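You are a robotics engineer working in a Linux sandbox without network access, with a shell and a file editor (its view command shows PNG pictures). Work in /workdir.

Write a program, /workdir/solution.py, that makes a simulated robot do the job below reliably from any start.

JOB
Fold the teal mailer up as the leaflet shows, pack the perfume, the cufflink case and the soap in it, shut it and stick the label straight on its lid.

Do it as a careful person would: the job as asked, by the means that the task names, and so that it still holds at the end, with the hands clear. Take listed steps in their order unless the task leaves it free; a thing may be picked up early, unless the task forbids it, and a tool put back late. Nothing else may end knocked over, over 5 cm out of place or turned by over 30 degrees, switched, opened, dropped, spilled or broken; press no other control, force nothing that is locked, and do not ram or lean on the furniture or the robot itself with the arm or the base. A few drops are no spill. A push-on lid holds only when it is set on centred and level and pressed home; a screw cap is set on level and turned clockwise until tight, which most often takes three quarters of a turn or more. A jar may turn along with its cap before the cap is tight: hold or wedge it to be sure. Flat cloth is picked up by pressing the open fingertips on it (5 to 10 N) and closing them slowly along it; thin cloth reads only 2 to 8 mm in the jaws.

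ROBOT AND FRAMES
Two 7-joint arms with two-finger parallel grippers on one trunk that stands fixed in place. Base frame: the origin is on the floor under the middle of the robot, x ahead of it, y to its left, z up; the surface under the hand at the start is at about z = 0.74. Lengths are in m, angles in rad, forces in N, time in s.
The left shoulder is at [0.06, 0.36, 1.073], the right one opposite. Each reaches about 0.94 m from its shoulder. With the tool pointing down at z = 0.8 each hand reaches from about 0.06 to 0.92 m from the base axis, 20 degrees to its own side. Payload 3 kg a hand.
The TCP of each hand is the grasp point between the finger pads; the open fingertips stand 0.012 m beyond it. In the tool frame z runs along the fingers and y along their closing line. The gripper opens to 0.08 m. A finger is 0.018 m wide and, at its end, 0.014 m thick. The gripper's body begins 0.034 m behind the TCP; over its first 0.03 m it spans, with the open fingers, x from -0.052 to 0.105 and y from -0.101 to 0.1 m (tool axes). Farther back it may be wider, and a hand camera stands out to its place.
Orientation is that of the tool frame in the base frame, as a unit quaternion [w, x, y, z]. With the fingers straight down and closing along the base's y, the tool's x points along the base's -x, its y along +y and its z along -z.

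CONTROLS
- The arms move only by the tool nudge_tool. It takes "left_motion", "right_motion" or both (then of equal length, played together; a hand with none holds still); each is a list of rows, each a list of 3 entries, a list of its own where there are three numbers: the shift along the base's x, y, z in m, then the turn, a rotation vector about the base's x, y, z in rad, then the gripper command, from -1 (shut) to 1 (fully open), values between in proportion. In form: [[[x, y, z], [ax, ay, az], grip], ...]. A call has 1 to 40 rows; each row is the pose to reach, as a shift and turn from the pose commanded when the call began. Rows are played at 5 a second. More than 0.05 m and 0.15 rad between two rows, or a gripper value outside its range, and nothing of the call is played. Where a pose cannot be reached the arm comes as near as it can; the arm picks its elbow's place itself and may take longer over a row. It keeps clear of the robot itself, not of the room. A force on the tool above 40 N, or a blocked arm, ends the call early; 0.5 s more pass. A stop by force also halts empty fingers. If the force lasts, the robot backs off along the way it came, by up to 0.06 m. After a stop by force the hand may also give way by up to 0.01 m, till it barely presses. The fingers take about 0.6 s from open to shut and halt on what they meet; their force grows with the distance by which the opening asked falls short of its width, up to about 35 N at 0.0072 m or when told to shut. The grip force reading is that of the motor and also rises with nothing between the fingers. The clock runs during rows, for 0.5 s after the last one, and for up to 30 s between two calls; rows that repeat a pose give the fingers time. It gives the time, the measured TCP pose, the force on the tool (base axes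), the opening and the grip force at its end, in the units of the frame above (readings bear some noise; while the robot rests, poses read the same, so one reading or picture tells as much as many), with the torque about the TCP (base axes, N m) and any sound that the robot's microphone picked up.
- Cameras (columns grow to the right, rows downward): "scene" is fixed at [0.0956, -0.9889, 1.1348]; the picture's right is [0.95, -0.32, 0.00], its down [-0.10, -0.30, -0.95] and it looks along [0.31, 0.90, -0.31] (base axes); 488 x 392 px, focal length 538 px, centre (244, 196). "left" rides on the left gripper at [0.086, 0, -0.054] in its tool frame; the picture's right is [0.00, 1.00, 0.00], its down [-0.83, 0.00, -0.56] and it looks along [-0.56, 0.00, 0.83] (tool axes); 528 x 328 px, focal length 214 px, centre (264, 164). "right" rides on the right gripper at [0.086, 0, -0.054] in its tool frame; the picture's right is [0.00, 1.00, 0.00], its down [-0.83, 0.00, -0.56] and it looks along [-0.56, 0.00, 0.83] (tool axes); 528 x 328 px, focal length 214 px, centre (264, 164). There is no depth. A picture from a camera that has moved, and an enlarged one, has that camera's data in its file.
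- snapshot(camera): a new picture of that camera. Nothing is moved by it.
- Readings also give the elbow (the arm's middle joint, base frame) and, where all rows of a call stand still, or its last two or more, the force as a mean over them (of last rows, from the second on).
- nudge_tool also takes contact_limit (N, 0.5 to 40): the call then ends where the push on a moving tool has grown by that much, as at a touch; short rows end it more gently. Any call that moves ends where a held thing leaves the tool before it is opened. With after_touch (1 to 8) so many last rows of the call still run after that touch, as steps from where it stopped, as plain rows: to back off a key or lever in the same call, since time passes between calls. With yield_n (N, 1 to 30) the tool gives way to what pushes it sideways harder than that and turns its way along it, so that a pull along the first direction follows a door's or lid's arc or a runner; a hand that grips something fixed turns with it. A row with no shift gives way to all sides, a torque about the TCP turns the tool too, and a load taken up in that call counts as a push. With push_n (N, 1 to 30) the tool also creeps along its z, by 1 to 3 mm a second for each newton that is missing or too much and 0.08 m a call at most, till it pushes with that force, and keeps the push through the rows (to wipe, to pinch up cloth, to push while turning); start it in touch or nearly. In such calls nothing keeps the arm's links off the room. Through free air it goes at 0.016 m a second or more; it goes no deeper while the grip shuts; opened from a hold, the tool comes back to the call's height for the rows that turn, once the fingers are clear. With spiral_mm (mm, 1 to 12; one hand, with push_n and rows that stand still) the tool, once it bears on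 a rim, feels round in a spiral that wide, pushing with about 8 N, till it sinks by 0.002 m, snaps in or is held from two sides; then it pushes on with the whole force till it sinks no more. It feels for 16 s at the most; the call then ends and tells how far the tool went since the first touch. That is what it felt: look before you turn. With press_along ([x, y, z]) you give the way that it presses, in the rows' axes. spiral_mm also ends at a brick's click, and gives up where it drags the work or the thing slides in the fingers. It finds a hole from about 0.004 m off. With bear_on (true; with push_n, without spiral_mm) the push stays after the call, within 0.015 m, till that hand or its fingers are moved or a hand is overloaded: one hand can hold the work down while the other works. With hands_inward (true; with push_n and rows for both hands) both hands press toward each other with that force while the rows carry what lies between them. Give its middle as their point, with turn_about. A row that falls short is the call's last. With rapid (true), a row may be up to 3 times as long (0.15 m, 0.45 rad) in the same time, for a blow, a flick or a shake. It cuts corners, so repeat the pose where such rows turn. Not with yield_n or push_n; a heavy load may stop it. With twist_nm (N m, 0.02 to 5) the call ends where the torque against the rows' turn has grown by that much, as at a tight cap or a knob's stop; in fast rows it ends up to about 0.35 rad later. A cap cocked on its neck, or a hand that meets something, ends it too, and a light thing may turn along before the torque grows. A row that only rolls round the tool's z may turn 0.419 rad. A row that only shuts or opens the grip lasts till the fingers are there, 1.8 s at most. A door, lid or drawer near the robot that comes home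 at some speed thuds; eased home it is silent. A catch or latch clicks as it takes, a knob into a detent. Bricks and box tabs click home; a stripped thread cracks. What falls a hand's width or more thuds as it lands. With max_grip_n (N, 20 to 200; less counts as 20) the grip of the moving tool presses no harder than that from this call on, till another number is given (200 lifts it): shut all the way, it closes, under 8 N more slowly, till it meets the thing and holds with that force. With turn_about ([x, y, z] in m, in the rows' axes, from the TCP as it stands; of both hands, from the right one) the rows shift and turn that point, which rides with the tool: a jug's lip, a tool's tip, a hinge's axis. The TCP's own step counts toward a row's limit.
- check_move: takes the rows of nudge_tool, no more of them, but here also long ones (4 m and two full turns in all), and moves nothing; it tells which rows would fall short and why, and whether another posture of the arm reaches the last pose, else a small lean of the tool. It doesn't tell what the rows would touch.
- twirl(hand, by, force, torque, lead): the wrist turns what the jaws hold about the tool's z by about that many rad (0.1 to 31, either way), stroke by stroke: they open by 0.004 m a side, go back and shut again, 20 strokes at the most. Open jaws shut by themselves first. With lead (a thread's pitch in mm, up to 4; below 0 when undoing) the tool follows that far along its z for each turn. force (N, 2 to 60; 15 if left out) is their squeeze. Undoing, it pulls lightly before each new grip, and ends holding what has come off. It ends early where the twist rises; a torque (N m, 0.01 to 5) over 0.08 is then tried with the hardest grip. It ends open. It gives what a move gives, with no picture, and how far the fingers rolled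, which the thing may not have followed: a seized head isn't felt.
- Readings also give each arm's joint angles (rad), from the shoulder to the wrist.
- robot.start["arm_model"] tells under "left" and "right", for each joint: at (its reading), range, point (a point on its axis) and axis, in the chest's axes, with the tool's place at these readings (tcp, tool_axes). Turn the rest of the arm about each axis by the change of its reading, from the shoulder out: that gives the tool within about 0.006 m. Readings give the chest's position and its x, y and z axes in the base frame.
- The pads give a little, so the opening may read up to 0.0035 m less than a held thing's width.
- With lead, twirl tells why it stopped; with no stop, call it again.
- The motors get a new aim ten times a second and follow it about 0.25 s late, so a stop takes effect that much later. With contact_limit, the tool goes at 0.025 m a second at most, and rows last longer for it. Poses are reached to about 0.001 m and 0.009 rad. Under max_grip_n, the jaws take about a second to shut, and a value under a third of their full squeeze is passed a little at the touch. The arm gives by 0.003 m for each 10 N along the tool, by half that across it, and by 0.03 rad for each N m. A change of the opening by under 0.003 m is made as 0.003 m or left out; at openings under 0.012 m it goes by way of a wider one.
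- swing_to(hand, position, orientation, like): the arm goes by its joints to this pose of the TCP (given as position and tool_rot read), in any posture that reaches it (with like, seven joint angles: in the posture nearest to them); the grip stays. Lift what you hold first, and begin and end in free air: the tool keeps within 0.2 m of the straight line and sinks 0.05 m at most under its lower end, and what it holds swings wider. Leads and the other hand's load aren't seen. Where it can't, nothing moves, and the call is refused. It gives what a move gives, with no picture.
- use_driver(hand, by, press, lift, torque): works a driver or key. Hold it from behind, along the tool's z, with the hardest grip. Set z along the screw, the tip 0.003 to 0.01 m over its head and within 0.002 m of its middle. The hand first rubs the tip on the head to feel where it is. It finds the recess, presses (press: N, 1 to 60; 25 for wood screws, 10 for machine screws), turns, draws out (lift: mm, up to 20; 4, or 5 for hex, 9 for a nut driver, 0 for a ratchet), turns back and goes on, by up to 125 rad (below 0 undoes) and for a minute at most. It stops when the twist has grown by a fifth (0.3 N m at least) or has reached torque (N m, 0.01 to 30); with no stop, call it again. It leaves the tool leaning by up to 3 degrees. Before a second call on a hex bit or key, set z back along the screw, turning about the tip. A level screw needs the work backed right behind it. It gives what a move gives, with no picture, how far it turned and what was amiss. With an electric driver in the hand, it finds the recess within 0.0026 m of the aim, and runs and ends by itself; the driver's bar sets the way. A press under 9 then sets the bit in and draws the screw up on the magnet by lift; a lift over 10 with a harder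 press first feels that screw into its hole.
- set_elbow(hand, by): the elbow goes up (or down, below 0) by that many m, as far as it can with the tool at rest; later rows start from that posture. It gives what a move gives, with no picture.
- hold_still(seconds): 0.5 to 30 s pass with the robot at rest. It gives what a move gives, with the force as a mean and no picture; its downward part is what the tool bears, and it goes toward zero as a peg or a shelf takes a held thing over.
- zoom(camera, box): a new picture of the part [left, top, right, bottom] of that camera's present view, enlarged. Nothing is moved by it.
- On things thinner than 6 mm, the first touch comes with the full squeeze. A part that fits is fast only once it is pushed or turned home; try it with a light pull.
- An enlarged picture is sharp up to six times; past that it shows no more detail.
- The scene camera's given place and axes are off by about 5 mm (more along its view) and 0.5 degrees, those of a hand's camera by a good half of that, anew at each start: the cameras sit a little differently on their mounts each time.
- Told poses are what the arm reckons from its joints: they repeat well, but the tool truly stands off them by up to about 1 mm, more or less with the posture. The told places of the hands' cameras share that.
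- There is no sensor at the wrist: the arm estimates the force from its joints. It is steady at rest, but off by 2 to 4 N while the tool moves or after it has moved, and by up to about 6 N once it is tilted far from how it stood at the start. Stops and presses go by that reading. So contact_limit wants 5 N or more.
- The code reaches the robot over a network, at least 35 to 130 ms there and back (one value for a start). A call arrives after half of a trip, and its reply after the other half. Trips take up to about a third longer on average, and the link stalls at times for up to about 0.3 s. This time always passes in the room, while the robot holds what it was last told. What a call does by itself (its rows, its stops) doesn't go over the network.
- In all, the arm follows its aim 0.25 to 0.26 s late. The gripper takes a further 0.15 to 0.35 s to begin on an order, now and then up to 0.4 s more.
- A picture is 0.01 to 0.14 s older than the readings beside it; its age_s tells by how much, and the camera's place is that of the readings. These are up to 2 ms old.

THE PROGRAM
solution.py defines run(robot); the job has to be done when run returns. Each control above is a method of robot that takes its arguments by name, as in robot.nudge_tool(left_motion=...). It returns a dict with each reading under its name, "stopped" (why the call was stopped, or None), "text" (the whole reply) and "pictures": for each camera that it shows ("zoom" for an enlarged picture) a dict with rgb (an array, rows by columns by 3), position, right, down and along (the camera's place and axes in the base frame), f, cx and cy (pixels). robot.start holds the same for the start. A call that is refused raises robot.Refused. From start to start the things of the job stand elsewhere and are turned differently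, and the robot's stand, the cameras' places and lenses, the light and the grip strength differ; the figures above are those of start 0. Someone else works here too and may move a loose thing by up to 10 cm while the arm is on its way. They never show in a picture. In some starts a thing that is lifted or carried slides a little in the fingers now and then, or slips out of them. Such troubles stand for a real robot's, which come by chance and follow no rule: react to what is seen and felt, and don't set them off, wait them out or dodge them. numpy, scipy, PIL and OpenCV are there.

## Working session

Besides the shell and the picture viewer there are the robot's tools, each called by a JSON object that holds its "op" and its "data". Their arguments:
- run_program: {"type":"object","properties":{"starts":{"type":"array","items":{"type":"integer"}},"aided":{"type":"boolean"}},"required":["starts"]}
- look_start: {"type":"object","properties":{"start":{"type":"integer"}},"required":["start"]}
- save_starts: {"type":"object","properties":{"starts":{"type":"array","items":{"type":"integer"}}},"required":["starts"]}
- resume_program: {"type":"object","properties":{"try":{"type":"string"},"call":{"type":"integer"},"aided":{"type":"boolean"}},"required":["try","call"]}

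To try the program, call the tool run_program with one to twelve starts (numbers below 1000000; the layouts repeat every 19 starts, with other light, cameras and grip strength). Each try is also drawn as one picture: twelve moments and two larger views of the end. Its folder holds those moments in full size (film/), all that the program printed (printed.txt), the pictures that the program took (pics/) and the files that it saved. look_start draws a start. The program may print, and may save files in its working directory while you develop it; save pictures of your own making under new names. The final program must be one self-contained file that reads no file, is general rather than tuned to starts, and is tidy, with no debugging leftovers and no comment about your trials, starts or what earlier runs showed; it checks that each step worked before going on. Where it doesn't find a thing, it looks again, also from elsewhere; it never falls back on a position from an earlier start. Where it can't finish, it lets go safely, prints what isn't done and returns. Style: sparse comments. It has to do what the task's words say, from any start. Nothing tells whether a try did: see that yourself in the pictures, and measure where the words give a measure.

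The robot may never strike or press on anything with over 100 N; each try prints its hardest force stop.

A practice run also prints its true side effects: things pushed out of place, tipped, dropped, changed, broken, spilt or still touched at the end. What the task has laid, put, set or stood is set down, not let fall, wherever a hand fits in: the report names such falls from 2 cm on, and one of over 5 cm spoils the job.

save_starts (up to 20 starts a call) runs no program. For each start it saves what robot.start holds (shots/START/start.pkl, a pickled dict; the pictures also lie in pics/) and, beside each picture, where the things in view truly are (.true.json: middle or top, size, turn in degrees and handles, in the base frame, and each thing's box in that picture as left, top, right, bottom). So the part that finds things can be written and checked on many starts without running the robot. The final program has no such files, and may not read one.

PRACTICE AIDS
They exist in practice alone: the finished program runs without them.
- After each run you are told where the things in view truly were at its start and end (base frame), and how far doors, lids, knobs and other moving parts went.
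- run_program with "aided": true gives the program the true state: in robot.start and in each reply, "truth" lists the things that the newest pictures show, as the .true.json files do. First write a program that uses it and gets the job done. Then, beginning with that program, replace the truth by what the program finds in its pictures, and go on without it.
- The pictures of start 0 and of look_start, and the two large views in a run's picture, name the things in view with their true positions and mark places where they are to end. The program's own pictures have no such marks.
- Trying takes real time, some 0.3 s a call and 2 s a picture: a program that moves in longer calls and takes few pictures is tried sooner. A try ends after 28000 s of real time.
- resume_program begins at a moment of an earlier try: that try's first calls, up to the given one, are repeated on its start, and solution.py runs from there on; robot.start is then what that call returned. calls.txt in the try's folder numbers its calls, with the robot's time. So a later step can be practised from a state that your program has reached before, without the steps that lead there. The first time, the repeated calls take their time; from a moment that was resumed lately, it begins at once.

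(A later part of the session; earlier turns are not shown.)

```bash
cd /workdir && ./build final && cp solution.py dev/final_v2.py && wc solution.py && awk 'length>140{print FILENAME": "FNR": "length}' solution.py; python3 -m pyflakes solution.py 2>&1 | head; grep -n "open(\|pickle\|truth\|print(" solution.py; grep -n "#" solution.py; ./fkq 0
```

```text
 1724 10689 84348 solution.py
python3.13: No module named pyflakes
1723:            print(f"Not done: {', '.join(list(parts)[i:])} ({trouble}).")
10:# Lengths are in mm and angles in degrees.
222:    bleed = 1.8  # Pixels by which a background e times as bright eats into the card.
989:    # The hand pushes the mailer along a little: an outer wall that leans out jams the inner one on the ears.
1011:        arms.move({work: [arms.aim[work]] * 150})  # A wall whose tabs have not taken creeps open.
1266:    # Seeing
1397:    # Making room
1509:    # Trying
1567:    # The job
== 0 t=909 calls=326 swings=18 lift:330,-30(44) front:460,-5(1) back:375,-35(50) left:435,-25(39) right:485,-10(9) finish:445,-10(16) aside:495,-110(1)
 cuff>541,318 perf>421,338 soap>421,438 391,-169,-30 334,-85,-68 330,-30,-90 460,-5,-90 375,-35,-90 435,-25,-90 485,-10,-90 445,-10,-90
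 skirt+13 l own 20; fold_front l6/lobe 19; pinch_wall+3 l left wing 5; set_down+4 l right top -0; set_down+4 l right inner -0; lay_label tip-/tip+ 27; lay_label fin-/tip+ 27
```

```bash
cd /workdir && cat src/b_shapes.py src/c_see.py
```

```text
def mirrored(half):
    return half + [(-x, y) for x, y in half[::-1]]


def rectangle(a, b):
    return mirrored([(a / 2, -b / 2), (a / 2, b / 2)])


def blank_panels():
    """name: (parent, hinge point, hinge axis, outline) of the flat blank; x runs right, y toward the lid."""
    panels = {"base": (None, (0, 0), (1, 0), rectangle(181.4, 118)),
              "front": ("base", (0, -59), (-1, 0), mirrored([(87.5, -119.8), (87.5, -59)])),
              "back": ("base", (0, 59), (1, 0), mirrored([(87.5, 59), (87.5, 120)])),
              "lid": ("back", (0, 120), (1, 0), mirrored([(79.5, 120), (79.5, 234.5)])),
              "tuck": ("lid", (0, 234.5), (1, 0), mirrored([(75, 234.5), (75, 270), (69, 282.5), (55, 288.7)]))}
    ear = [(87.5, 62), (142, 62), (142, 102), (117, 115.7), (87.5, 117.7)]
    wing = [(79.5, 121.5), (98.5, 129), (108.5, 137.5), (122, 155), (131.3, 171), (131.3, 209.5), (79.5, 227.5)]
    for s, n in ((1, "right "), (-1, "left ")):
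        for name, parent, hinge, outline in (
                ("front ear", "front", 87.5, [(x, -y) for x, y in ear[::-1]]),
                ("back ear", "back", 87.5, ear),
                ("outer", "base", 90.7, [(90.7, -60), (152, -60), (152, 60), (90.7, 60)]),
                ("top", n + "outer", 152, [(152, -56), (158.5, -56), (158.5, 56), (152, 56)]),
                ("inner", n + "top", 158.5, [(158.5, -56), (217.5, -53), (217.5, 53), (158.5, 56)]),
                ("wing", "lid", 79.5, wing)):
            panels[n + name] = (parent, (s * hinge, 0), (0, -s), [(s * x, y) for x, y in outline[::s]])
    return panels


def border(outline, gap):
    """Points along an anticlockwise outline, and the outward direction at each."""
    points, outward = [], []
    for a, b in zip(np.array(outline, float), np.roll(outline, -1, 0)):
        length = np.linalg.norm(b - a)
        n = max(1, int(length / gap))
        points += [(*(a + (b - a) * (i + 0.5) / n), 0) for i in range(n)]
        outward += [((b - a)[1] / length, (a - b)[0] / length, 0)] * n
    return np.array(points), np.array(outward)


def box_gap(P, middle, half):
    d = np.abs(P - middle) - half
    return np.linalg.norm(np.maximum(d, 0), axis=-1) + np.minimum(d.max(-1), 0)


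class Block:
    """An upright box; its state is x, y and yaw."""

    bleed = 0

    def __init__(self, name, tint, size, foot=0.0, state=None):
        self.name, self.tint, self.size, self.foot, self.state = name, tint, size, foot, state
        self.points, self.outward = border(rectangle(*size[:2]), 4)

    def frame(self):
        return place(self.state)

    def gap(self, P, state=None):
        return box_gap(place(self.state if state is None else state).local(P), 0, np.multiply(self.size, (0.5, 0.5, 1)))

    def rim(self, state):
        F, P = place(state), np.vstack([self.points + (0, 0, self.foot + z) for z in (0, self.size[2])])
        return F.world(P), np.vstack([self.outward] * 2) @ F.R.T

    def tangents(self, state):
        return np.cross(self.rim(state)[1], (0, 0, 1))

    def shown(self, state, picture):
        P, out = self.rim(state)
        facing = ((picture.position - P) * out).sum(1) > 0
        return facing == (np.arange(len(P)) < len(self.points))


class HeldLabel(Block):
    """The label in the air; its state is x, y, yaw, height, pitch and roll."""

    def __init__(self, label):
        super().__init__(label.name, label.tint, label.size)

    def axes(self, state):
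        return rot("z", state[2]) @ rot("x", state[4]) @ rot("y", state[5])

    def rim(self, state):
        R = self.axes(state)
        return self.points @ R.T + place(state).world((0, 0, state[3])), self.outward @ R.T

    def tangents(self, state):
        return np.cross(self.outward, (0, 0, 1)) @ self.axes(state).T

    def shown(self, state, picture):
        return True


class Mailer:
    """The hinged blank; its state is x, y, yaw and the angle of every panel."""

    name, tint = "mailer", "teal"
    bleed = 1.8  # Pixels by which a background e times as bright eats into the card.

    def __init__(self):
        self.panels = blank_panels()
        self.index = {n: 3 + i for i, n in enumerate(self.panels)}
        self.borders = [border(p[3], 6) for p in self.panels.values()]
        self.sides = [border(p[3], 1000) for p in self.panels.values()]
        self.owner = np.tile(np.repeat(np.arange(len(self.panels)), [len(b[0]) for b in self.borders]), 2)
        self.state, self.fast = np.zeros(3 + len(self.panels)), {"left top", "right top", "tuck"}
        beyond = np.vstack([P + 0.5 * out for P, out in self.borders])
        self.cut = np.tile(~np.any([self.within(i, beyond) for i in range(len(self.panels))], 0), 2)
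        for i, (P, out) in enumerate(self.borders):
            P -= out * ~self.cut[self.owner == i][:len(P), None]

    def __getitem__(self, name):
        return self.state[self.index[name]]

    def __setitem__(self, name, angle):
        self.state[self.index[name]] = angle

    def frame(self, side=1):
        return place(self.state, side)

    def loose(self, state):
        """The numbers of the state that are worth fitting: panels that are locked or lie on the table cannot move."""
        raised = {None: False}
        for name, (parent, *_) in self.panels.items():
            raised[name] = raised[parent] or state[self.index[name]] > 4
        return [0, 1, 2] + [i for name, i in self.index.items() if raised[name] and name not in self.fast]

    def lock(self, hand):
        for name, angle in (("outer", 90), ("top", 79), ("inner", 101), ("front ear", 90), ("back ear", 90)):
            self[f"{hand} {name}"] = angle
            self.fast.add(f"{hand} {name}")
        self["front"] = self["back"] = 89.5
        self.fast |= {"front", "back"}

    def blocks(self):
        """Once the box stands: blocks that cover it and its open lid."""
        lid = Block("lid", self.tint, (266, 36, 235), state=np.r_[self.frame().world((0, 58, 0))[:2], self.state[2]])
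        return [Block("box", self.tint, (190, 124, 66), state=self.state)] + [lid] * int(self["lid"] < 60) if self["front"] > 60 else []

    def within(self, i, P):
        middle, out = self.sides[i]
        return (P @ out.T < (middle * out).sum(1)).all(1)

    def depth(self, p):
        """How far inside the flat blank's outline a point lies."""
        rim = np.vstack([P for P, _ in self.borders] * 2)[self.cut]
        inside = any(self.within(i, p[None])[0] for i in range(len(self.panels)))
        return np.linalg.norm(rim - p, axis=1).min() * (1 if inside else -1)

    def placements(self, state):
        F = place(state)
        T = {None: (F.R, F.o)}
        turns = Rot.from_rotvec([(*p[2], 0) for p in self.panels.values()] * np.radians(state[3:, None])).as_matrix()
        for (name, (parent, hinge, _, _)), Q in zip(self.panels.items(), turns):
            (R, t), p = T[parent], np.array((*hinge, CARD / 2))
            T[name] = R @ Q, t + R @ (p - Q @ p)
        return list(T.values())[1:]

    def rim(self, state):
        T = self.placements(state)
        P = [(P + (0, 0, z)) @ R.T + t for z in (0, CARD) for (P, _), (R, t) in zip(self.borders, T)]
        return np.vstack(P), np.vstack([out @ R.T for (_, out), (R, _) in zip(self.borders, T)] * 2)

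    def tangents(self, state):
        return np.vstack([np.cross(out, (0, 0, 1)) @ R.T for (_, out), (R, _) in zip(self.borders, self.placements(state))] * 2)

    def corners(self, state):
        return [np.array([(x, y, CARD / 2) for x, y in p[3]]) @ R.T + t
                for p, (R, t) in zip(self.panels.values(), self.placements(state))]

    def first_hit(self, T, eye, P):
        """How far behind each point the line of sight first meets card."""
        first = np.full(len(P), np.inf)
        for i, (R, t) in enumerate(T):
            e, d = (eye - t) @ R, (P - eye) @ R
            s = (CARD * (e[2] > 0) - e[2]) / (d[:, 2] + 1e-9)
            first = np.where((s > 0) & self.within(i, e + d * s[:, None]), np.minimum(first, s), first)
        return (first - 1) * np.linalg.norm(P - eye, axis=1)

    def shown(self, state, picture):
        """The rim points where teal ends: against the room, or at a brown cut edge."""
        T, (P, out) = self.placements(state), self.rim(state)
        normal = np.array([R[:, 2] for R, _ in T])[self.owner] * np.repeat((-1, 1), len(P) // 2)[:, None]
        sight = unit(picture.position - P)
        along = np.cross(out, normal)
        aside = unit(np.cross(along, sight))
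        aside *= np.sign((aside * out).sum(1))[:, None]
        brown = self.cut & ((sight * out).sum(1) > 0.55)
        alone = np.isinf([self.first_hit(T, picture.position, P + d * aside) for d in (1.5, 5)]).all(0)
        return ((sight * normal).sum(1) > 0.1) & (self.first_hit(T, picture.position, P) > -1.5) & (brown | alone)


class Camera:
    def __init__(self):
        self.mount, self.wood = np.zeros(6), None


class Picture:
    """A hand camera's picture, its colours balanced on the table's wood."""

    def __init__(self, raw, camera, hulls):
        self.camera, self.f, self.centre = camera, raw["f"], np.array([raw["cx"], raw["cy"]]) - 0.5
        self.told = np.array(raw["position"]) * 1000, np.array([raw["right"], raw["down"], raw["along"]]).T
        rgb = cv2.GaussianBlur(raw["rgb"].astype(np.float32), (0, 0), 0.7) + 1
        if camera.wood is None:
            hue, saturation, _ = cv2.split(cv2.cvtColor(rgb / 256, cv2.COLOR_RGB2HSV))
            camera.wood = np.median(rgb[(hue > 10) & (hue < 70) & (saturation > 0.2)], axis=0)
        self.rgb, self.tints = rgb / camera.wood, {}
        self.bright = self.rgb.mean(2)
        hidden = np.ones(rgb.shape[:2], np.uint8)
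        hidden[1:-1, 1:-1] = 0
        for P in hulls:
            P = P[(P - self.position) @ self.axes[:, 2] > 5]
            if len(P) > 2:
                cv2.fillConvexPoly(hidden, cv2.convexHull(self.project(P).astype(np.int32)), 1)
        self.clear = 1 - cv2.dilate(hidden, np.ones((9, 9), np.uint8)).astype(np.float32)
        card = cv2.morphologyEx(self.tint("teal"), cv2.MORPH_CLOSE, np.ones((5, 5), np.uint8))
        self.teal = self.clear * np.clip(7 * card - 3.1, -1, 1)

    @property
    def position(self):
        return self.told[0] + self.told[1] @ self.camera.mount[:3]

    @property
    def axes(self):
        return self.told[1] @ Rot.from_rotvec(np.radians(self.camera.mount[3:])).as_matrix()

    def project(self, P):
        c = (P - self.position) @ self.axes
        return c[..., :2] / np.maximum(c[..., 2:], 1) * self.f + self.centre

    def tint(self, name):
        """A map that is near 1 on the named colour and near 0 on wood."""
        if name not in self.tints:
            (R, G, B), bright = cv2.split(self.rgb), self.bright
            near = cv2.GaussianBlur(bright, (0, 0), 3) + 0.03
            if name == "black":
                hue = np.max([2.3 * R - 1.3 * B, 1.2 * bright - 0.6, 0.1 * bright, 3 * self.tint("teal") - 1.7], 0)
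                hue = cv2.morphologyEx(hue, cv2.MORPH_OPEN, np.ones((9, 9), np.uint8))
                value = 1.1 - 1.1 * hue / cv2.blur(cv2.morphologyEx(hue, cv2.MORPH_CLOSE, np.ones((101, 101), np.uint8)), (15, 15))
                value *= np.clip(6.2 - 10 * ndimage.maximum_filter(cv2.blur(self.tint("teal"), (5, 5)), 9), 0, 1)
            elif name == "white":
                value = cv2.morphologyEx(np.minimum(2.5 * (B - R), R), cv2.MORPH_CLOSE, np.ones((9, 9), np.uint8))
                level = cv2.GaussianBlur(cv2.dilate(np.maximum(0.85 * value, 0.7 * R), np.ones((41, 41), np.uint8)), (0, 0), 8)
                value = np.maximum(value / np.maximum(level, 0.55), np.clip(0.55 * R, 0.2, 0.5))
            elif name == "grey":
                value = np.log(B / R)
            elif name == "yellow":
                value = (0.9 * (R + G) - 1.8 * B) / near
                value /= cv2.blur(ndimage.maximum_filter(np.maximum(0.8 * cv2.blur(value, (7, 7)), 1), 61), (15, 15))
            else:
                value = {"teal": (G + B) / 2 - R, "pink": 3.7 * (R - G) + 1.5 * (B - G)}[name] / near
            self.tints[name] = value
        return self.tints[name]

    def edges(self, thing, state, reach):
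        """Looks across the thing's outline for the step in its colour: point numbers, pixels, normals, offsets, steps."""
        P, out = thing.rim(state)
        i = np.flatnonzero(thing.shown(state, self) & (sample(self.clear, self.project(P)) > 0.99))
        u = self.project(P[i])
        along = self.project(P[i] + thing.tangents(state)[i]) - u
        normal = unit(along[:, ::-1] * (1, -1))
        normal *= np.sign(((self.project(P[i] + out[i]) - u) * normal).sum(1))[:, None]
        offsets = np.arange(-reach - 1.5, reach + 1.6, 0.5)
        contrast = np.log(sample(self.bright, u + 3 * normal) / sample(self.bright, u - 4 * normal))
        bleed = thing.bleed * (np.clip(contrast, -0.3, 1.4) - 0.2)
        line = u[:, None] + normal[:, None] * (offsets - bleed[:, None])[..., None]
        profile = sample(self.tint(thing.tint), line)
        step = (profile[:, :-6] - profile[:, 6:]) * sample(self.clear, line)[:, 3:-3]
        best = step.max(1, initial=0)
        peak = offsets[3:-3][(step * (1 - 0.3 * np.abs(offsets[3:-3]) / reach)).argmax(1)]
        weight = np.maximum(step - 0.65 * best[:, None], 1e-9) * (np.abs(offsets[3:-3] - peak[:, None]) < 2.1)
        return i, u, normal, weight @ offsets[3:-3] / weight.sum(1), best


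def sample(image, u):
    return ndimage.map_coordinates(image, [u[..., 1], u[..., 0]], order=1, mode="nearest")


def misfit(thing, state, pictures, edges):
    P = thing.rim(state)[0]
    return np.concatenate([(((p.project(P[i]) - u) * normal).sum(1) - offset)[step > 0.25]
                           for p, (i, u, normal, offset, step) in zip(pictures, edges)])


def fit(thing, state, pictures, free=(0, 1, 2), reaches=(10, 5, 2.5)):
    """Fits the free numbers of the state to the pictures; also gives the share of the outline that was found."""
    state, free = np.array(state, float), list(free)
    guess, firmness = state[free], np.where(np.array(free) < 3, 0.01, 0.1)
    for reach in reaches:
        edges = [p.edges(thing, state, reach) for p in pictures]

        def errors(v):
            state[free] = guess + v
            return np.r_[misfit(thing, state, pictures, edges), firmness * v]

        left = errors(least_squares(errors, state[free] - guess, loss="cauchy", f_scale=reach / 2.2, max_nfev=12).x)
    expected = sum(len(e[0]) for e in edges)
    return state, (np.abs(left[:-len(free)]) < 1.5).sum() / max(expected, 20)


def calibrate(mailer, pictures):
    """Finds how the cameras sit on their mounts from several views of the flat blank."""
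    cameras = list({id(p.camera): p.camera for p in pictures}.values())
    v, start = np.zeros(3 + 6 * len(cameras)), mailer.state[:3].copy()
    for reach in (10, 5, 2.5):
        edges = [p.edges(mailer, mailer.state, reach) for p in pictures]

        def errors(v):
            mailer.state[:3] = start + v[:3]
            for camera, mount in zip(cameras, v[3:].reshape(-1, 6)):
                camera.mount = mount.copy()
            return np.r_[misfit(mailer, mailer.state, pictures, edges), (v[3:].reshape(-1, 2, 3) / [[10], [1]]).ravel()]

        v = least_squares(errors, v, loss="cauchy", f_scale=reach / 4, max_nfev=15).x
        left = errors(v)
    return (np.abs(left) < 1.5).sum() / max(sum(len(e[0]) for e in edges), 20)


def grid(z):
    x, y = np.meshgrid(GRID_X, GRID_Y, indexing="ij")
    return np.stack([x, y, np.full(x.shape, TABLE + z)], -1)


def around(p, radius):
    return np.hypot(GRID_X[:, None] - p[0], GRID_Y - p[1]) < radius


def overhead(pictures, tint, z):
    """The plane z from above: 1 where it has the tint, -1 where not, 0 where unseen."""
    total, seen = 0, 1e-6
    for p in pictures:
        u = p.project(grid(z))
        clear = sample(p.clear, u)
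        total, seen = total + clear * np.clip(4 * sample(p.tint(tint), u) - 2.2, -1, 1), seen + clear
    return (total / seen).astype(np.float32)


def search(view, patches, yaws, allowed=True):
    """Where a pattern of (outline, value) patches fits the overhead view best: x, y, yaw and the match, 1 at most."""
    half = int(max(np.linalg.norm(o, axis=1).max() for o, _ in patches) / CELL) + 2
    view, best = np.pad(view, half), (0, 0, 0, -1)
    for yaw in yaws:
        pattern = np.zeros((2 * half + 1, 2 * half + 1), np.float32)
        for outline, value in patches:
            corners = (np.array(outline) @ rot("z", yaw)[:2, :2].T / CELL + half)[:, ::-1]
            cv2.fillPoly(pattern, [np.round(corners * 16).astype(np.int32)], value, shift=4)
        match = np.where(allowed, cv2.matchTemplate(view, pattern, cv2.TM_CCORR) / np.abs(pattern).sum(), -1)
        i, j = np.unravel_index(match.argmax(), match.shape)
        if match[i, j] > best[3]:
            best = GRID_X[i], GRID_Y[j], yaw, match[i, j]
    return np.array(best[:3], float), best[3]


def ringed(outlines, width):
    ring = width * np.array([(cosd(a), sind(a)) for a in range(0, 360, 45)])
    hulls = [cv2.convexHull((np.array(o)[:, None] + ring).reshape(-1, 2).astype(np.float32))[:, 0] for o in outlines]
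    return [(h, -1) for h in hulls] + [(o, 1) for o in outlines]


def table_lines(pictures):
    """The table's front and left edges, and the foot of the leaflet: straight lines where the wood ends."""
    total, seen = 0, 1e-6
    for p in pictures:
        u = p.project(grid(0))
        grey = sample(p.tint("grey"), u)
        usable = ndimage.binary_erosion((sample(p.clear, u) > 0.99) & (sample(p.tint("teal"), u) < 0.55), np.ones((5, 5)))
        total = total + usable * np.clip([5 * (np.roll(grey, -2, a) - np.roll(grey, 2, a)) for a in (0, 1)], -1, 1)
        seen = seen + usable
    ahead, aside = (total / seen).astype(np.float32)
    front = ndimage.uniform_filter1d(-ahead[:, np.abs(GRID_Y) < 450].mean(1), 3) * (GRID_X < 500)
    i = np.flatnonzero((front == ndimage.maximum_filter1d(front, 5)) & (front >= 0.4 * front.max()))[-1]
    left = ndimage.uniform_filter1d(aside[i:i + 100].mean(0), 3) * (GRID_Y > 380)
    foot, match = search(ahead, [(rectangle(500, 8), -0.5), (rectangle(420, 8), 1)], range(-114, -65, 2),
                         (np.abs(GRID_X[:, None] - GRID_X[i] - 450) < 130) & (GRID_Y > -150))
    return GRID_X[i], GRID_Y[left.argmax()], foot, min(front[i], left.max(), match)


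def contents(picture, F, tint):
    """The area inside the open mailer that a good of that tint covers."""
    u = picture.project(F.world(np.mgrid[-76:77:2, -52:53:2, 22:23].T[0]))
    teal, pink, yellow = (sample(picture.tint(name), u) for name in ("teal", "pink", "yellow"))
    kind = np.where(np.maximum(pink, yellow) < 0.3, "black", np.where(pink > yellow, "pink", "yellow"))
    return 4 * ndimage.binary_opening((teal < 0.42) & (kind == tint), np.ones((8, 8))).sum()


def overlap(mailer, state, pictures):
    """How well the mailer's silhouette covers the teal: the sum of +1 on teal and -1 off it, and its area."""
    score, area = 0, 1
    corners = mailer.corners(state)
    for p in pictures:
        mask = np.zeros(p.clear.shape, np.uint8)
        for P in corners:
            cv2.fillConvexPoly(mask, np.round(16 * p.project(P)).astype(np.int32), 1, shift=4)
        n = cv2.countNonZero(mask)
        score, area = score + n * cv2.mean(p.teal, mask)[0], area + n * cv2.mean(p.clear, mask)[0]
    return score, area


def settle(mailer, state, pictures, sweeps=()):
    """Moves the silhouette onto the teal; sweeps lists (panel, angles) that are tried throughout."""
    def best(i, values):
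        trials = [np.r_[state[:i], v, state[i + 1:]] for v in values]
        return max(trials, key=lambda s: overlap(mailer, s, pictures)[0] - 1.5 * abs(s[i] - state[i]))

    for step in (24, 10, 4):
        for _ in range(6):
            before = state
            for i in range(3):
                state = best(i, state[i] + np.array((0, -step, step)) / (1 + (i == 2)))
            if (state == before).all():
                break
        for name, angles in sweeps if step < 24 else ():
            state = best(mailer.index[name], [state[mailer.index[name]], *angles])
    return state


def recheck(mailer, state, pictures, names):
    """Tries every angle for those of the named panels whose edges are not where the state has them."""
    def backing(s, panel, miss=-1):
        return sum(np.where((step > 0.25) & (np.abs(offset) < 2), 1, miss)[mailer.owner[i] + 3 == panel].sum()
                   for i, _, _, offset, step in (p.edges(mailer, s, 2.5) for p in pictures))

    for k in (mailer.index[name] for name in names if not name.endswith(("top", "inner", "tuck"))):
        if backing(state, k, -2) <= 0:
            best = max((np.r_[state[:k], a, state[k + 1:]] for a in range(-20, 100, 5)), key=lambda s: backing(s, k))
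            state = best if backing(best, k) > max(backing(state, k), 0) + 5 else state
    return state
```

{"op": "run_program", "data": {"starts": [136,137,138,139,140,141,142,143,144,145,146,147]}}

```text
start 136: the program ran to its end; ended at 898 s after 436 calls; force stops 0; side effects: none; picture: runs/085_start136/film.png
truly, at the start (base frame, m): teal mailer middle [0.467, -0.25, 0.741], turned -85.0 degrees; perfume middle [0.579, 0.01, 0.751], turned -45.0 degrees; teal mailer inside top [0.471, -0.25, 0.743], turned -85.0 degrees; cufflink case middle [0.489, 0.081, 0.75], turned 93.0 degrees; soap middle [0.517, 0.198, 0.749], turned -66.0 degrees; label middle [0.635, -0.427, 0.815], turned -89.0 degrees; teal mailer right wall top middle [0.481, -0.405, 0.741], turned to 0.0 degrees (shut 90.0, open 0.0); teal mailer right outer wall middle [0.478, -0.371, 0.741], turned to -0.0 degrees (shut 90.0, open 0.0); teal mailer right inner wall middle [0.485, -0.438, 0.741], turned to 0.0 degrees (shut 90.0, open 0.0); leaflet middle [0.864, 0.036, 0.873], turned -84.0 degrees; teal mailer right front ear middle [0.39, -0.371, 0.741], turned to -0.0 degrees (shut 90.0, open 0.0); teal mailer right back ear middle [0.566, -0.355, 0.741], turned to 0.0 degrees (shut 90.0, open 0.0); label feeder middle [0.676, -0.426, 0.777], turned -89.0 degrees; teal mailer front wall middle [0.379, -0.258, 0.741], turned to 0.0 degrees (shut 90.0, open 0.0); teal mailer back wall middle [0.557, -0.242, 0.741], turned to -0.0 degrees (shut 90.0, open 0.0); teal mailer right lid wing middle [0.654, -0.336, 0.741], turned to 0.0 degrees (shut 90.0, open 0.0)
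truly, at the end (base frame, m): label middle [0.462, -0.03, 0.802], turned -90.0 degrees; teal mailer right wall top middle [0.46, -0.085, 0.803], turned to 78.7 degrees (shut 90.0, open 0.0); teal mailer left wall top middle [0.457, 0.09, 0.803], turned to 78.1 degrees (shut 90.0, open 0.0); teal mailer left outer wall middle [0.457, 0.094, 0.772], turned to 89.7 degrees (shut 90.0, open 0.0); teal mailer right outer wall middle [0.46, -0.088, 0.772], turned to 89.7 degrees (shut 90.0, open 0.0); teal mailer right lid wing middle [0.461, -0.076, 0.778], turned to 90.9 degrees (shut 90.0, open 0.0); teal mailer right inner wall middle [0.46, -0.081, 0.774], turned to 100.5 degrees (shut 90.0, open 0.0); teal mailer left inner wall middle [0.457, 0.087, 0.774], turned to 101.1 degrees (shut 90.0, open 0.0); teal mailer lid middle [0.459, 0.003, 0.8], turned to 91.5 degrees (shut 90.0, open 0.0); teal mailer front wall middle [0.399, 0.002, 0.772], turned to 89.6 degrees (shut 90.0, open 0.0); teal mailer tuck flap middle [0.402, 0.002, 0.771], turned to 88.0 degrees (shut 90.0, open 0.0); teal mailer back wall middle [0.517, 0.004, 0.772], turned to 90.8 degrees (shut 90.0, open 0.0); label feeder middle [0.676, -0.426, 0.777], turned -89.0 degrees
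truly, parts that move: teal mailer right wall top turns from 90 (shut) to 0 (open) degrees: 0 at the start, -0.1 to 80 on the way, 78.7 at the end; teal mailer right outer wall turns from 90 (shut) to 0 (open) degrees: -0 at the start, -0 to 90.5 on the way, 89.7 at the end; teal mailer right inner wall turns from 90 (shut) to 0 (open) degrees: 0 at the start, 0 to 127.2 on the way, 100.5 at the end; teal mailer right front ear turns from 90 (shut) to 0 (open) degrees: -0 at the start, -27.9 to 91.6 on the way, 89.5 at the end; teal mailer right back ear turns from 90 (shut) to 0 (open) degrees: 0 at the start, -18.3 to 90.4 on the way, 89.5 at the end; teal mailer front wall turns from 90 (shut) to 0 (open) degrees: 0 at the start, 0 to 146.8 on the way, 89.6 at the end; teal mailer back wall turns from 90 (shut) to 0 (open) degrees: -0 at the start, -0 to 144.4 on the way, 90.8 at the end; teal mailer right lid wing turns from 90 (shut) to 0 (open) degrees: 0 at the start, 0 to 160.3 on the way, 90.9 at the end

start 137: the program ran to its end; ended at 873 s after 423 calls; force stops 0; side effects: none; picture: runs/085_start137/film.png
truly, at the start (base frame, m): teal mailer middle [0.533, 0.03, 0.741], turned -21.0 degrees; perfume middle [0.394, 0.252, 0.751], turned -120.0 degrees; teal mailer inside top [0.534, 0.034, 0.743], turned -21.0 degrees; cufflink case middle [0.685, 0.363, 0.75], turned -68.0 degrees; soap middle [0.533, 0.372, 0.749], turned -71.0 degrees; label middle [0.535, -0.272, 0.815], turned -118.0 degrees; teal mailer right front ear middle [0.607, -0.093, 0.741], turned to -0.0 degrees (shut 90.0, open 0.0); teal mailer front wall middle [0.501, -0.053, 0.741], turned to 0.0 degrees (shut 90.0, open 0.0); teal mailer right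 outer wall middle [0.646, -0.014, 0.741], turned to -0.0 degrees (shut 90.0, open 0.0); teal mailer right wall top middle [0.678, -0.026, 0.741], turned to 0.0 degrees (shut 90.0, open 0.0); teal mailer right inner wall middle [0.709, -0.038, 0.741], turned to 0.0 degrees (shut 90.0, open 0.0); label feeder middle [0.572, -0.291, 0.777], turned -118.0 degrees; teal mailer left front ear middle [0.395, -0.011, 0.741], turned to -0.0 degrees (shut 90.0, open 0.0); teal mailer right back ear middle [0.671, 0.072, 0.741], turned to 0.0 degrees (shut 90.0, open 0.0); teal mailer left lid wing middle [0.502, 0.234, 0.741], turned to 0.0 degrees (shut 90.0, open 0.0); teal mailer back wall middle [0.565, 0.114, 0.741], turned to -0.0 degrees (shut 90.0, open 0.0)
truly, at the end (base frame, m): label middle [0.461, 0.089, 0.802], turned -89.0 degrees; teal mailer left wall top middle [0.454, 0.208, 0.803], turned to 77.7 degrees (shut 90.0, open 0.0); teal mailer right wall top middle [0.46, 0.033, 0.803], turned to 78.2 degrees (shut 90.0, open 0.0); teal mailer left outer wall middle [0.454, 0.211, 0.772], turned to 89.7 degrees (shut 90.0, open 0.0); teal mailer right outer wall middle [0.461, 0.03, 0.772], turned to 89.7 degrees (shut 90.0, open 0.0); teal mailer right lid wing middle [0.461, 0.041, 0.778], turned to 90.7 degrees (shut 90.0, open 0.0); teal mailer left inner wall middle [0.454, 0.204, 0.774], turned to 101.4 degrees (shut 90.0, open 0.0); teal mailer right inner wall middle [0.46, 0.037, 0.774], turned to 101.0 degrees (shut 90.0, open 0.0); teal mailer lid middle [0.458, 0.121, 0.8], turned to 91.5 degrees (shut 90.0, open 0.0); teal mailer front wall middle [0.398, 0.118, 0.772], turned to 89.6 degrees (shut 90.0, open 0.0); teal mailer tuck flap middle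 [0.401, 0.118, 0.771], turned to 88.1 degrees (shut 90.0, open 0.0); teal mailer back wall middle [0.516, 0.123, 0.772], turned to 90.8 degrees (shut 90.0, open 0.0); label feeder middle [0.572, -0.291, 0.777], turned -118.0 degrees
truly, parts that move: teal mailer right front ear turns from 90 (shut) to 0 (open) degrees: -0 at the start, -20.7 to 90.1 on the way, 89.5 at the end; teal mailer front wall turns from 90 (shut) to 0 (open) degrees: 0 at the start, 0 to 143.9 on the way, 89.6 at the end; teal mailer right outer wall turns from 90 (shut) to 0 (open) degrees: -0 at the start, -0 to 90.5 on the way, 89.7 at the end; teal mailer right wall top turns from 90 (shut) to 0 (open) degrees: 0 at the start, -0.1 to 79.5 on the way, 78.2 at the end; teal mailer right inner wall turns from 90 (shut) to 0 (open) degrees: 0 at the start, 0 to 127.7 on the way, 101 at the end; teal mailer left front ear turns from 90 (shut) to 0 (open) degrees: -0 at the start, -20.7 to 92.7 on the way, 89.5 at the end; teal mailer right back ear turns from 90 (shut) to 0 (open) degrees: 0 at the start, -17.8 to 90.1 on the way, 89.5 at the end; teal mailer left lid wing turns from 90 (shut) to 0 (open) degrees: 0 at the start, -14.6 to 161.4 on the way, 91.5 at the end

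start 138: the program ran to its end; ended at 914 s after 446 calls; force stops 0; side effects: none; picture: runs/085_start138/film.png
truly, at the start (base frame, m): teal mailer middle [0.403, -0.129, 0.741], turned 25.0 degrees; perfume middle [0.445, 0.19, 0.751], turned 85.0 degrees; teal mailer inside top [0.402, -0.125, 0.743], turned 25.0 degrees; cufflink case middle [0.547, 0.139, 0.75], turned -161.0 degrees; soap middle [0.578, 0.264, 0.749], turned -14.0 degrees; label middle [0.438, -0.49, 0.815], turned -55.0 degrees; teal mailer right lid wing middle [0.421, 0.076, 0.741], turned to 0.0 degrees (shut 90.0, open 0.0); teal mailer front wall middle [0.441, -0.21, 0.741], turned to 0.0 degrees (shut 90.0, open 0.0); leaflet middle [0.796, 0.134, 0.873], turned -81.0 degrees; label feeder middle [0.472, -0.467, 0.777], turned -55.0 degrees; teal mailer right back ear middle [0.469, -0.001, 0.741], turned to 0.0 degrees (shut 90.0, open 0.0); teal mailer right front ear middle [0.544, -0.161, 0.741], turned to -0.0 degrees (shut 90.0, open 0.0); teal mailer left front ear middle [0.337, -0.257, 0.741], turned to -0.0 degrees (shut 90.0, open 0.0); teal mailer right inner wall middle [0.575, -0.05, 0.741], turned to 0.0 degrees (shut 90.0, open 0.0); teal mailer right wall top middle [0.544, -0.064, 0.741], turned to 0.0 degrees (shut 90.0, open 0.0); teal mailer tuck flap middle [0.293, 0.108, 0.741], turned to -0.0 degrees (shut 90.0, open 0.0)
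truly, at the end (base frame, m): label middle [0.498, -0.031, 0.802], turned -88.0 degrees; teal mailer right wall top middle [0.496, -0.086, 0.803], turned to 78.3 degrees (shut 90.0, open 0.0); teal mailer left wall top middle [0.492, 0.089, 0.803], turned to 77.6 degrees (shut 90.0, open 0.0); teal mailer right outer wall middle [0.497, -0.089, 0.772], turned to 89.7 degrees (shut 90.0, open 0.0); teal mailer right lid wing middle [0.497, -0.077, 0.778], turned to 91.2 degrees (shut 90.0, open 0.0); teal mailer right inner wall middle [0.496, -0.082, 0.774], turned to 100.9 degrees (shut 90.0, open 0.0); teal mailer left outer wall middle [0.492, 0.092, 0.772], turned to 89.7 degrees (shut 90.0, open 0.0); teal mailer left inner wall middle [0.492, 0.085, 0.774], turned to 101.5 degrees (shut 90.0, open 0.0); teal mailer lid middle [0.495, 0.002, 0.8], turned to 91.5 degrees (shut 90.0, open 0.0); teal mailer front wall middle [0.435, 0.0, 0.772], turned to 89.5 degrees (shut 90.0, open 0.0); teal mailer tuck flap middle [0.438, 0.0, 0.771], turned to 88.1 degrees (shut 90.0, open 0.0); teal mailer back wall middle [0.553, 0.003, 0.772], turned to 90.8 degrees (shut 90.0, open 0.0); label feeder middle [0.472, -0.466, 0.777], turned -55.0 degrees; leaflet middle [0.796, 0.134, 0.873], turned -81.0 degrees
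truly, parts that move: teal mailer right lid wing turns from 90 (shut) to 0 (open) degrees: 0 at the start, 0 to 160.1 on the way, 91.2 at the end; teal mailer front wall turns from 90 (shut) to 0 (open) degrees: 0 at the start, 0 to 147.5 on the way, 89.5 at the end; teal mailer right back ear turns from 90 (shut) to 0 (open) degrees: 0 at the start, -19.7 to 93.7 on the way, 89.5 at the end; teal mailer right front ear turns from 90 (shut) to 0 (open) degrees: -0 at the start, -29.7 to 94.1 on the way, 89.5 at the end; teal mailer left front ear turns from 90 (shut) to 0 (open) degrees: -0 at the start, -29.7 to 91.3 on the way, 89.5 at the end; teal mailer right inner wall turns from 90 (shut) to 0 (open) degrees: 0 at the start, 0 to 126.1 on the way, 100.9 at the end; teal mailer right wall top turns from 90 (shut) to 0 (open) degrees: 0 at the start, -0.1 to 79.6 on the way, 78.3 at the end; teal mailer tuck flap turns from 90 (shut) to 0 (open) degrees: -0 at the start, -0 to 104.5 on the way, 88.1 at the end

start 139: the program ran to its end; ended at 1038 s after 522 calls; force stops 1, the hardest at 40 N; side effects: none; picture: runs/085_start139/film.png
truly, at the start (base frame, m): teal mailer middle [0.433, -0.085, 0.741], turned -94.0 degrees; perfume middle [0.56, 0.192, 0.751], turned -163.0 degrees; teal mailer inside top [0.437, -0.085, 0.743], turned -94.0 degrees; cufflink case middle [0.374, 0.243, 0.75], turned 105.0 degrees; soap middle [0.468, 0.248, 0.749], turned 98.0 degrees; label middle [0.567, -0.399, 0.815], turned -77.0 degrees; teal mailer right lid wing middle [0.604, -0.198, 0.741], turned to 0.0 degrees (shut 90.0, open 0.0); teal mailer right back ear middle [0.513, -0.204, 0.741], turned to 0.0 degrees (shut 90.0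, open 0.0); teal mailer left inner wall middle [0.446, 0.104, 0.741], turned to 0.0 degrees (shut 90.0, open 0.0); teal mailer left wall top middle [0.443, 0.071, 0.741], turned to 0.0 degrees (shut 90.0, open 0.0); label feeder middle [0.606, -0.389, 0.777], turned -77.0 degrees; teal mailer lid middle [0.61, -0.096, 0.741], turned to -0.0 degrees (shut 90.0, open 0.0); teal mailer back wall middle [0.522, -0.091, 0.741], turned to -0.0 degrees (shut 90.0, open 0.0); teal mailer left back ear middle [0.528, 0.023, 0.741], turned to 0.0 degrees (shut 90.0, open 0.0); teal mailer left outer wall middle [0.441, 0.037, 0.741], turned to -0.0 degrees (shut 90.0, open 0.0); leaflet middle [0.808, 0.16, 0.873], turned -77.0 degrees
truly, at the end (base frame, m): label middle [0.406, -0.024, 0.802], turned -89.0 degrees; teal mailer right wall top middle [0.405, -0.079, 0.803], turned to 78.2 degrees (shut 90.0, open 0.0); teal mailer left wall top middle [0.4, 0.096, 0.803], turned to 78.9 degrees (shut 90.0, open 0.0); teal mailer right outer wall middle [0.406, -0.083, 0.772], turned to 89.7 degrees (shut 90.0, open 0.0); teal mailer right lid wing middle [0.406, -0.071, 0.778], turned to 91.0 degrees (shut 90.0, open 0.0); teal mailer left outer wall middle [0.4, 0.099, 0.772], turned to 89.7 degrees (shut 90.0, open 0.0); teal mailer right inner wall middle [0.405, -0.076, 0.774], turned to 101.0 degrees (shut 90.0, open 0.0); teal mailer left inner wall middle [0.4, 0.092, 0.774], turned to 100.3 degrees (shut 90.0, open 0.0); teal mailer lid middle [0.403, 0.008, 0.8], turned to 91.5 degrees (shut 90.0, open 0.0); teal mailer front wall middle [0.343, 0.006, 0.772], turned to 89.6 degrees (shut 90.0, open 0.0); teal mailer tuck flap middle [0.346, 0.006, 0.771], turned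 to 88.1 degrees (shut 90.0, open 0.0); teal mailer back wall middle [0.461, 0.01, 0.772], turned to 90.8 degrees (shut 90.0, open 0.0); label feeder middle [0.606, -0.389, 0.777], turned -77.0 degrees
truly, parts that move: teal mailer right lid wing turns from 90 (shut) to 0 (open) degrees: 0 at the start, -0.1 to 159.6 on the way, 91 at the end; teal mailer right back ear turns from 90 (shut) to 0 (open) degrees: 0 at the start, -19.9 to 90.6 on the way, 89.5 at the end; teal mailer left inner wall turns from 90 (shut) to 0 (open) degrees: 0 at the start, 0 to 126.2 on the way, 100.3 at the end; teal mailer left wall top turns from 90 (shut) to 0 (open) degrees: 0 at the start, 0 to 80.9 on the way, 78.9 at the end; teal mailer lid turns from 90 (shut) to 0 (open) degrees: -0 at the start, -2 to 91.5 on the way, 91.5 at the end; teal mailer back wall turns from 90 (shut) to 0 (open) degrees: -0 at the start, -0 to 145 on the way, 90.8 at the end; teal mailer left back ear turns from 90 (shut) to 0 (open) degrees: 0 at the start, -19.9 to 91.6 on the way, 89.5 at the end; teal mailer left outer wall turns from 90 (shut) to 0 (open) degrees: -0 at the start, -0 to 90.5 on the way, 89.7 at the end

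start 140: the program ran to its end; ended at 942 s after 466 calls; force stops 2, the hardest at 67 N; side effects: none; picture: runs/085_start140/film.png
truly, at the start (base frame, m): teal mailer middle [0.482, 0.049, 0.741], turned -144.0 degrees; perfume middle [0.485, 0.338, 0.751], turned 55.0 degrees; teal mailer inside top [0.484, 0.046, 0.743], turned -144.0 degrees; cufflink case middle [0.656, 0.369, 0.75], turned 88.0 degrees; soap middle [0.344, 0.215, 0.749], turned -132.0 degrees; label middle [0.382, -0.283, 0.815], turned -56.0 degrees; teal mailer left front ear middle [0.521, 0.187, 0.741], turned to -0.0 degrees (shut 90.0, open 0.0); teal mailer right back ear middle [0.443, -0.09, 0.741], turned to 0.0 degrees (shut 90.0, open 0.0); teal mailer right outer wall middle [0.384, -0.023, 0.741], turned to -0.0 degrees (shut 90.0, open 0.0); teal mailer right wall top middle [0.357, -0.044, 0.741], turned to 0.0 degrees (shut 90.0, open 0.0); teal mailer right inner wall middle [0.33, -0.063, 0.741], turned to 0.0 degrees (shut 90.0, open 0.0); teal mailer front wall middle [0.429, 0.121, 0.741], turned to 0.0 degrees (shut 90.0, open 0.0); label feeder middle [0.416, -0.26, 0.777], turned -56.0 degrees; teal mailer right lid wing middle [0.506, -0.155, 0.741], turned to 0.0 degrees (shut 90.0, open 0.0); teal mailer right front ear middle [0.338, 0.052, 0.741], turned to -0.0 degrees (shut 90.0, open 0.0); teal mailer back wall middle [0.535, -0.023, 0.741], turned to -0.0 degrees (shut 90.0, open 0.0)
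truly, at the end (base frame, m): label middle [0.53, 0.056, 0.802], turned -88.0 degrees; teal mailer left wall top middle [0.523, 0.177, 0.803], turned to 78.1 degrees (shut 90.0, open 0.0); teal mailer right wall top middle [0.53, 0.002, 0.803], turned to 78.1 degrees (shut 90.0, open 0.0); teal mailer left outer wall middle [0.522, 0.181, 0.772], turned to 89.7 degrees (shut 90.0, open 0.0); teal mailer right outer wall middle [0.53, -0.001, 0.772], turned to 89.7 degrees (shut 90.0, open 0.0); teal mailer right lid wing middle [0.53, 0.011, 0.778], turned to 90.5 degrees (shut 90.0, open 0.0); teal mailer left inner wall middle [0.523, 0.174, 0.774], turned to 101.1 degrees (shut 90.0, open 0.0); teal mailer right inner wall middle [0.53, 0.006, 0.774], turned to 101.1 degrees (shut 90.0, open 0.0); teal mailer lid middle [0.527, 0.09, 0.8], turned to 91.5 degrees (shut 90.0, open 0.0); teal mailer front wall middle [0.467, 0.087, 0.772], turned to 89.6 degrees (shut 90.0, open 0.0); teal mailer tuck flap middle [0.47, 0.087, 0.771], turned to 88.0 degrees (shut 90.0, open 0.0); label feeder middle [0.416, -0.26, 0.777], turned -57.0 degrees; leaflet middle [0.811, 0.268, 0.873], turned -91.0 degrees
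truly, parts that move: teal mailer left front ear turns from 90 (shut) to 0 (open) degrees: -0 at the start, -25.1 to 93.1 on the way, 89.5 at the end; teal mailer right back ear turns from 90 (shut) to 0 (open) degrees: 0 at the start, -16.5 to 90.1 on the way, 89.5 at the end; teal mailer right outer wall turns from 90 (shut) to 0 (open) degrees: -0 at the start, -0 to 90.5 on the way, 89.7 at the end; teal mailer right wall top turns from 90 (shut) to 0 (open) degrees: 0 at the start, -0.1 to 79.5 on the way, 78.1 at the end; teal mailer right inner wall turns from 90 (shut) to 0 (open) degrees: 0 at the start, 0 to 126.2 on the way, 101.1 at the end; teal mailer front wall turns from 90 (shut) to 0 (open) degrees: 0 at the start, 0 to 145.5 on the way, 89.6 at the end; teal mailer right lid wing turns from 90 (shut) to 0 (open) degrees: 0 at the start, 0 to 161.1 on the way, 90.5 at the end; teal mailer right front ear turns from 90 (shut) to 0 (open) degrees: -0 at the start, -25.1 to 90.1 on the way, 89.5 at the end

start 141: the program ran to its end; ended at 908 s after 451 calls; force stops 0; side effects: none; picture: runs/085_start141/film.png
truly, at the start (base frame, m): teal mailer middle [0.363, -0.012, 0.741], turned -117.0 degrees; perfume middle [0.469, 0.31, 0.751], turned 180.0 degrees; teal mailer inside top [0.367, -0.014, 0.743], turned -117.0 degrees; cufflink case middle [0.588, 0.132, 0.75], turned -137.0 degrees; soap middle [0.365, 0.348, 0.749], turned 104.0 degrees; label middle [0.562, -0.42, 0.815], turned -88.0 degrees; leaflet middle [0.76, 0.195, 0.873], turned -98.0 degrees; teal mailer tuck flap middle [0.597, -0.13, 0.741], turned to -0.0 degrees (shut 90.0, open 0.0); teal mailer lid middle [0.521, -0.092, 0.741], turned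 to -0.0 degrees (shut 90.0, open 0.0); teal mailer right lid wing middle [0.476, -0.184, 0.741], turned to 0.0 degrees (shut 90.0, open 0.0); teal mailer left inner wall middle [0.448, 0.156, 0.741], turned to 0.0 degrees (shut 90.0, open 0.0); teal mailer left lid wing middle [0.568, -0.001, 0.741], turned to 0.0 degrees (shut 90.0, open 0.0); teal mailer back wall middle [0.443, -0.053, 0.741], turned to -0.0 degrees (shut 90.0, open 0.0); teal mailer left wall top middle [0.433, 0.126, 0.741], turned to 0.0 degrees (shut 90.0, open 0.0); teal mailer right back ear middle [0.391, -0.153, 0.741], turned to 0.0 degrees (shut 90.0, open 0.0); teal mailer left outer wall middle [0.418, 0.096, 0.741], turned to -0.0 degrees (shut 90.0, open 0.0)
truly, at the end (base frame, m): label middle [0.486, 0.083, 0.802], turned -87.0 degrees; teal mailer left wall top middle [0.476, 0.204, 0.803], turned to 77.7 degrees (shut 90.0, open 0.0); teal mailer right wall top middle [0.485, 0.029, 0.803], turned to 79.4 degrees (shut 90.0, open 0.0); teal mailer left outer wall middle [0.475, 0.208, 0.772], turned to 89.7 degrees (shut 90.0, open 0.0); teal mailer left inner wall middle [0.476, 0.201, 0.774], turned to 101.5 degrees (shut 90.0, open 0.0); teal mailer right outer wall middle [0.485, 0.026, 0.772], turned to 89.6 degrees (shut 90.0, open 0.0); teal mailer right lid wing middle [0.485, 0.038, 0.778], turned to 90.7 degrees (shut 90.0, open 0.0); teal mailer right inner wall middle [0.485, 0.033, 0.774], turned to 99.8 degrees (shut 90.0, open 0.0); teal mailer lid middle [0.481, 0.117, 0.8], turned to 91.5 degrees (shut 90.0, open 0.0); teal mailer front wall middle [0.421, 0.114, 0.772], turned to 89.6 degrees (shut 90.0, open 0.0); teal mailer back wall middle [0.539, 0.12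, 0.772], turned to 90.8 degrees (shut 90.0, open 0.0); leaflet middle [0.76, 0.195, 0.873], turned -98.0 degrees; label feeder middle [0.603, -0.417, 0.777], turned -90.0 degrees
truly, parts that move: teal mailer tuck flap turns from 90 (shut) to 0 (open) degrees: -0 at the start, -0 to 104 on the way, 88 at the end; teal mailer lid turns from 90 (shut) to 0 (open) degrees: -0 at the start, -2 to 91.5 on the way, 91.5 at the end; teal mailer right lid wing turns from 90 (shut) to 0 (open) degrees: 0 at the start, 0 to 160.2 on the way, 90.7 at the end; teal mailer left inner wall turns from 90 (shut) to 0 (open) degrees: 0 at the start, 0 to 125.9 on the way, 101.5 at the end; teal mailer left lid wing turns from 90 (shut) to 0 (open) degrees: 0 at the start, -14.5 to 161.2 on the way, 91.3 at the end; teal mailer back wall turns from 90 (shut) to 0 (open) degrees: -0 at the start, -0 to 145 on the way, 90.8 at the end; teal mailer left wall top turns from 90 (shut) to 0 (open) degrees: 0 at the start, 0 to 79.7 on the way, 77.7 at the end; teal mailer right back ear turns from 90 (shut) to 0 (open) degrees: 0 at the start, -19.9 to 90 on the way, 89.5 at the end

start 142: the program ran to its end; ended at 843 s after 414 calls; force stops 1, the hardest at 40 N; side effects: none; picture: runs/085_start142/film.png
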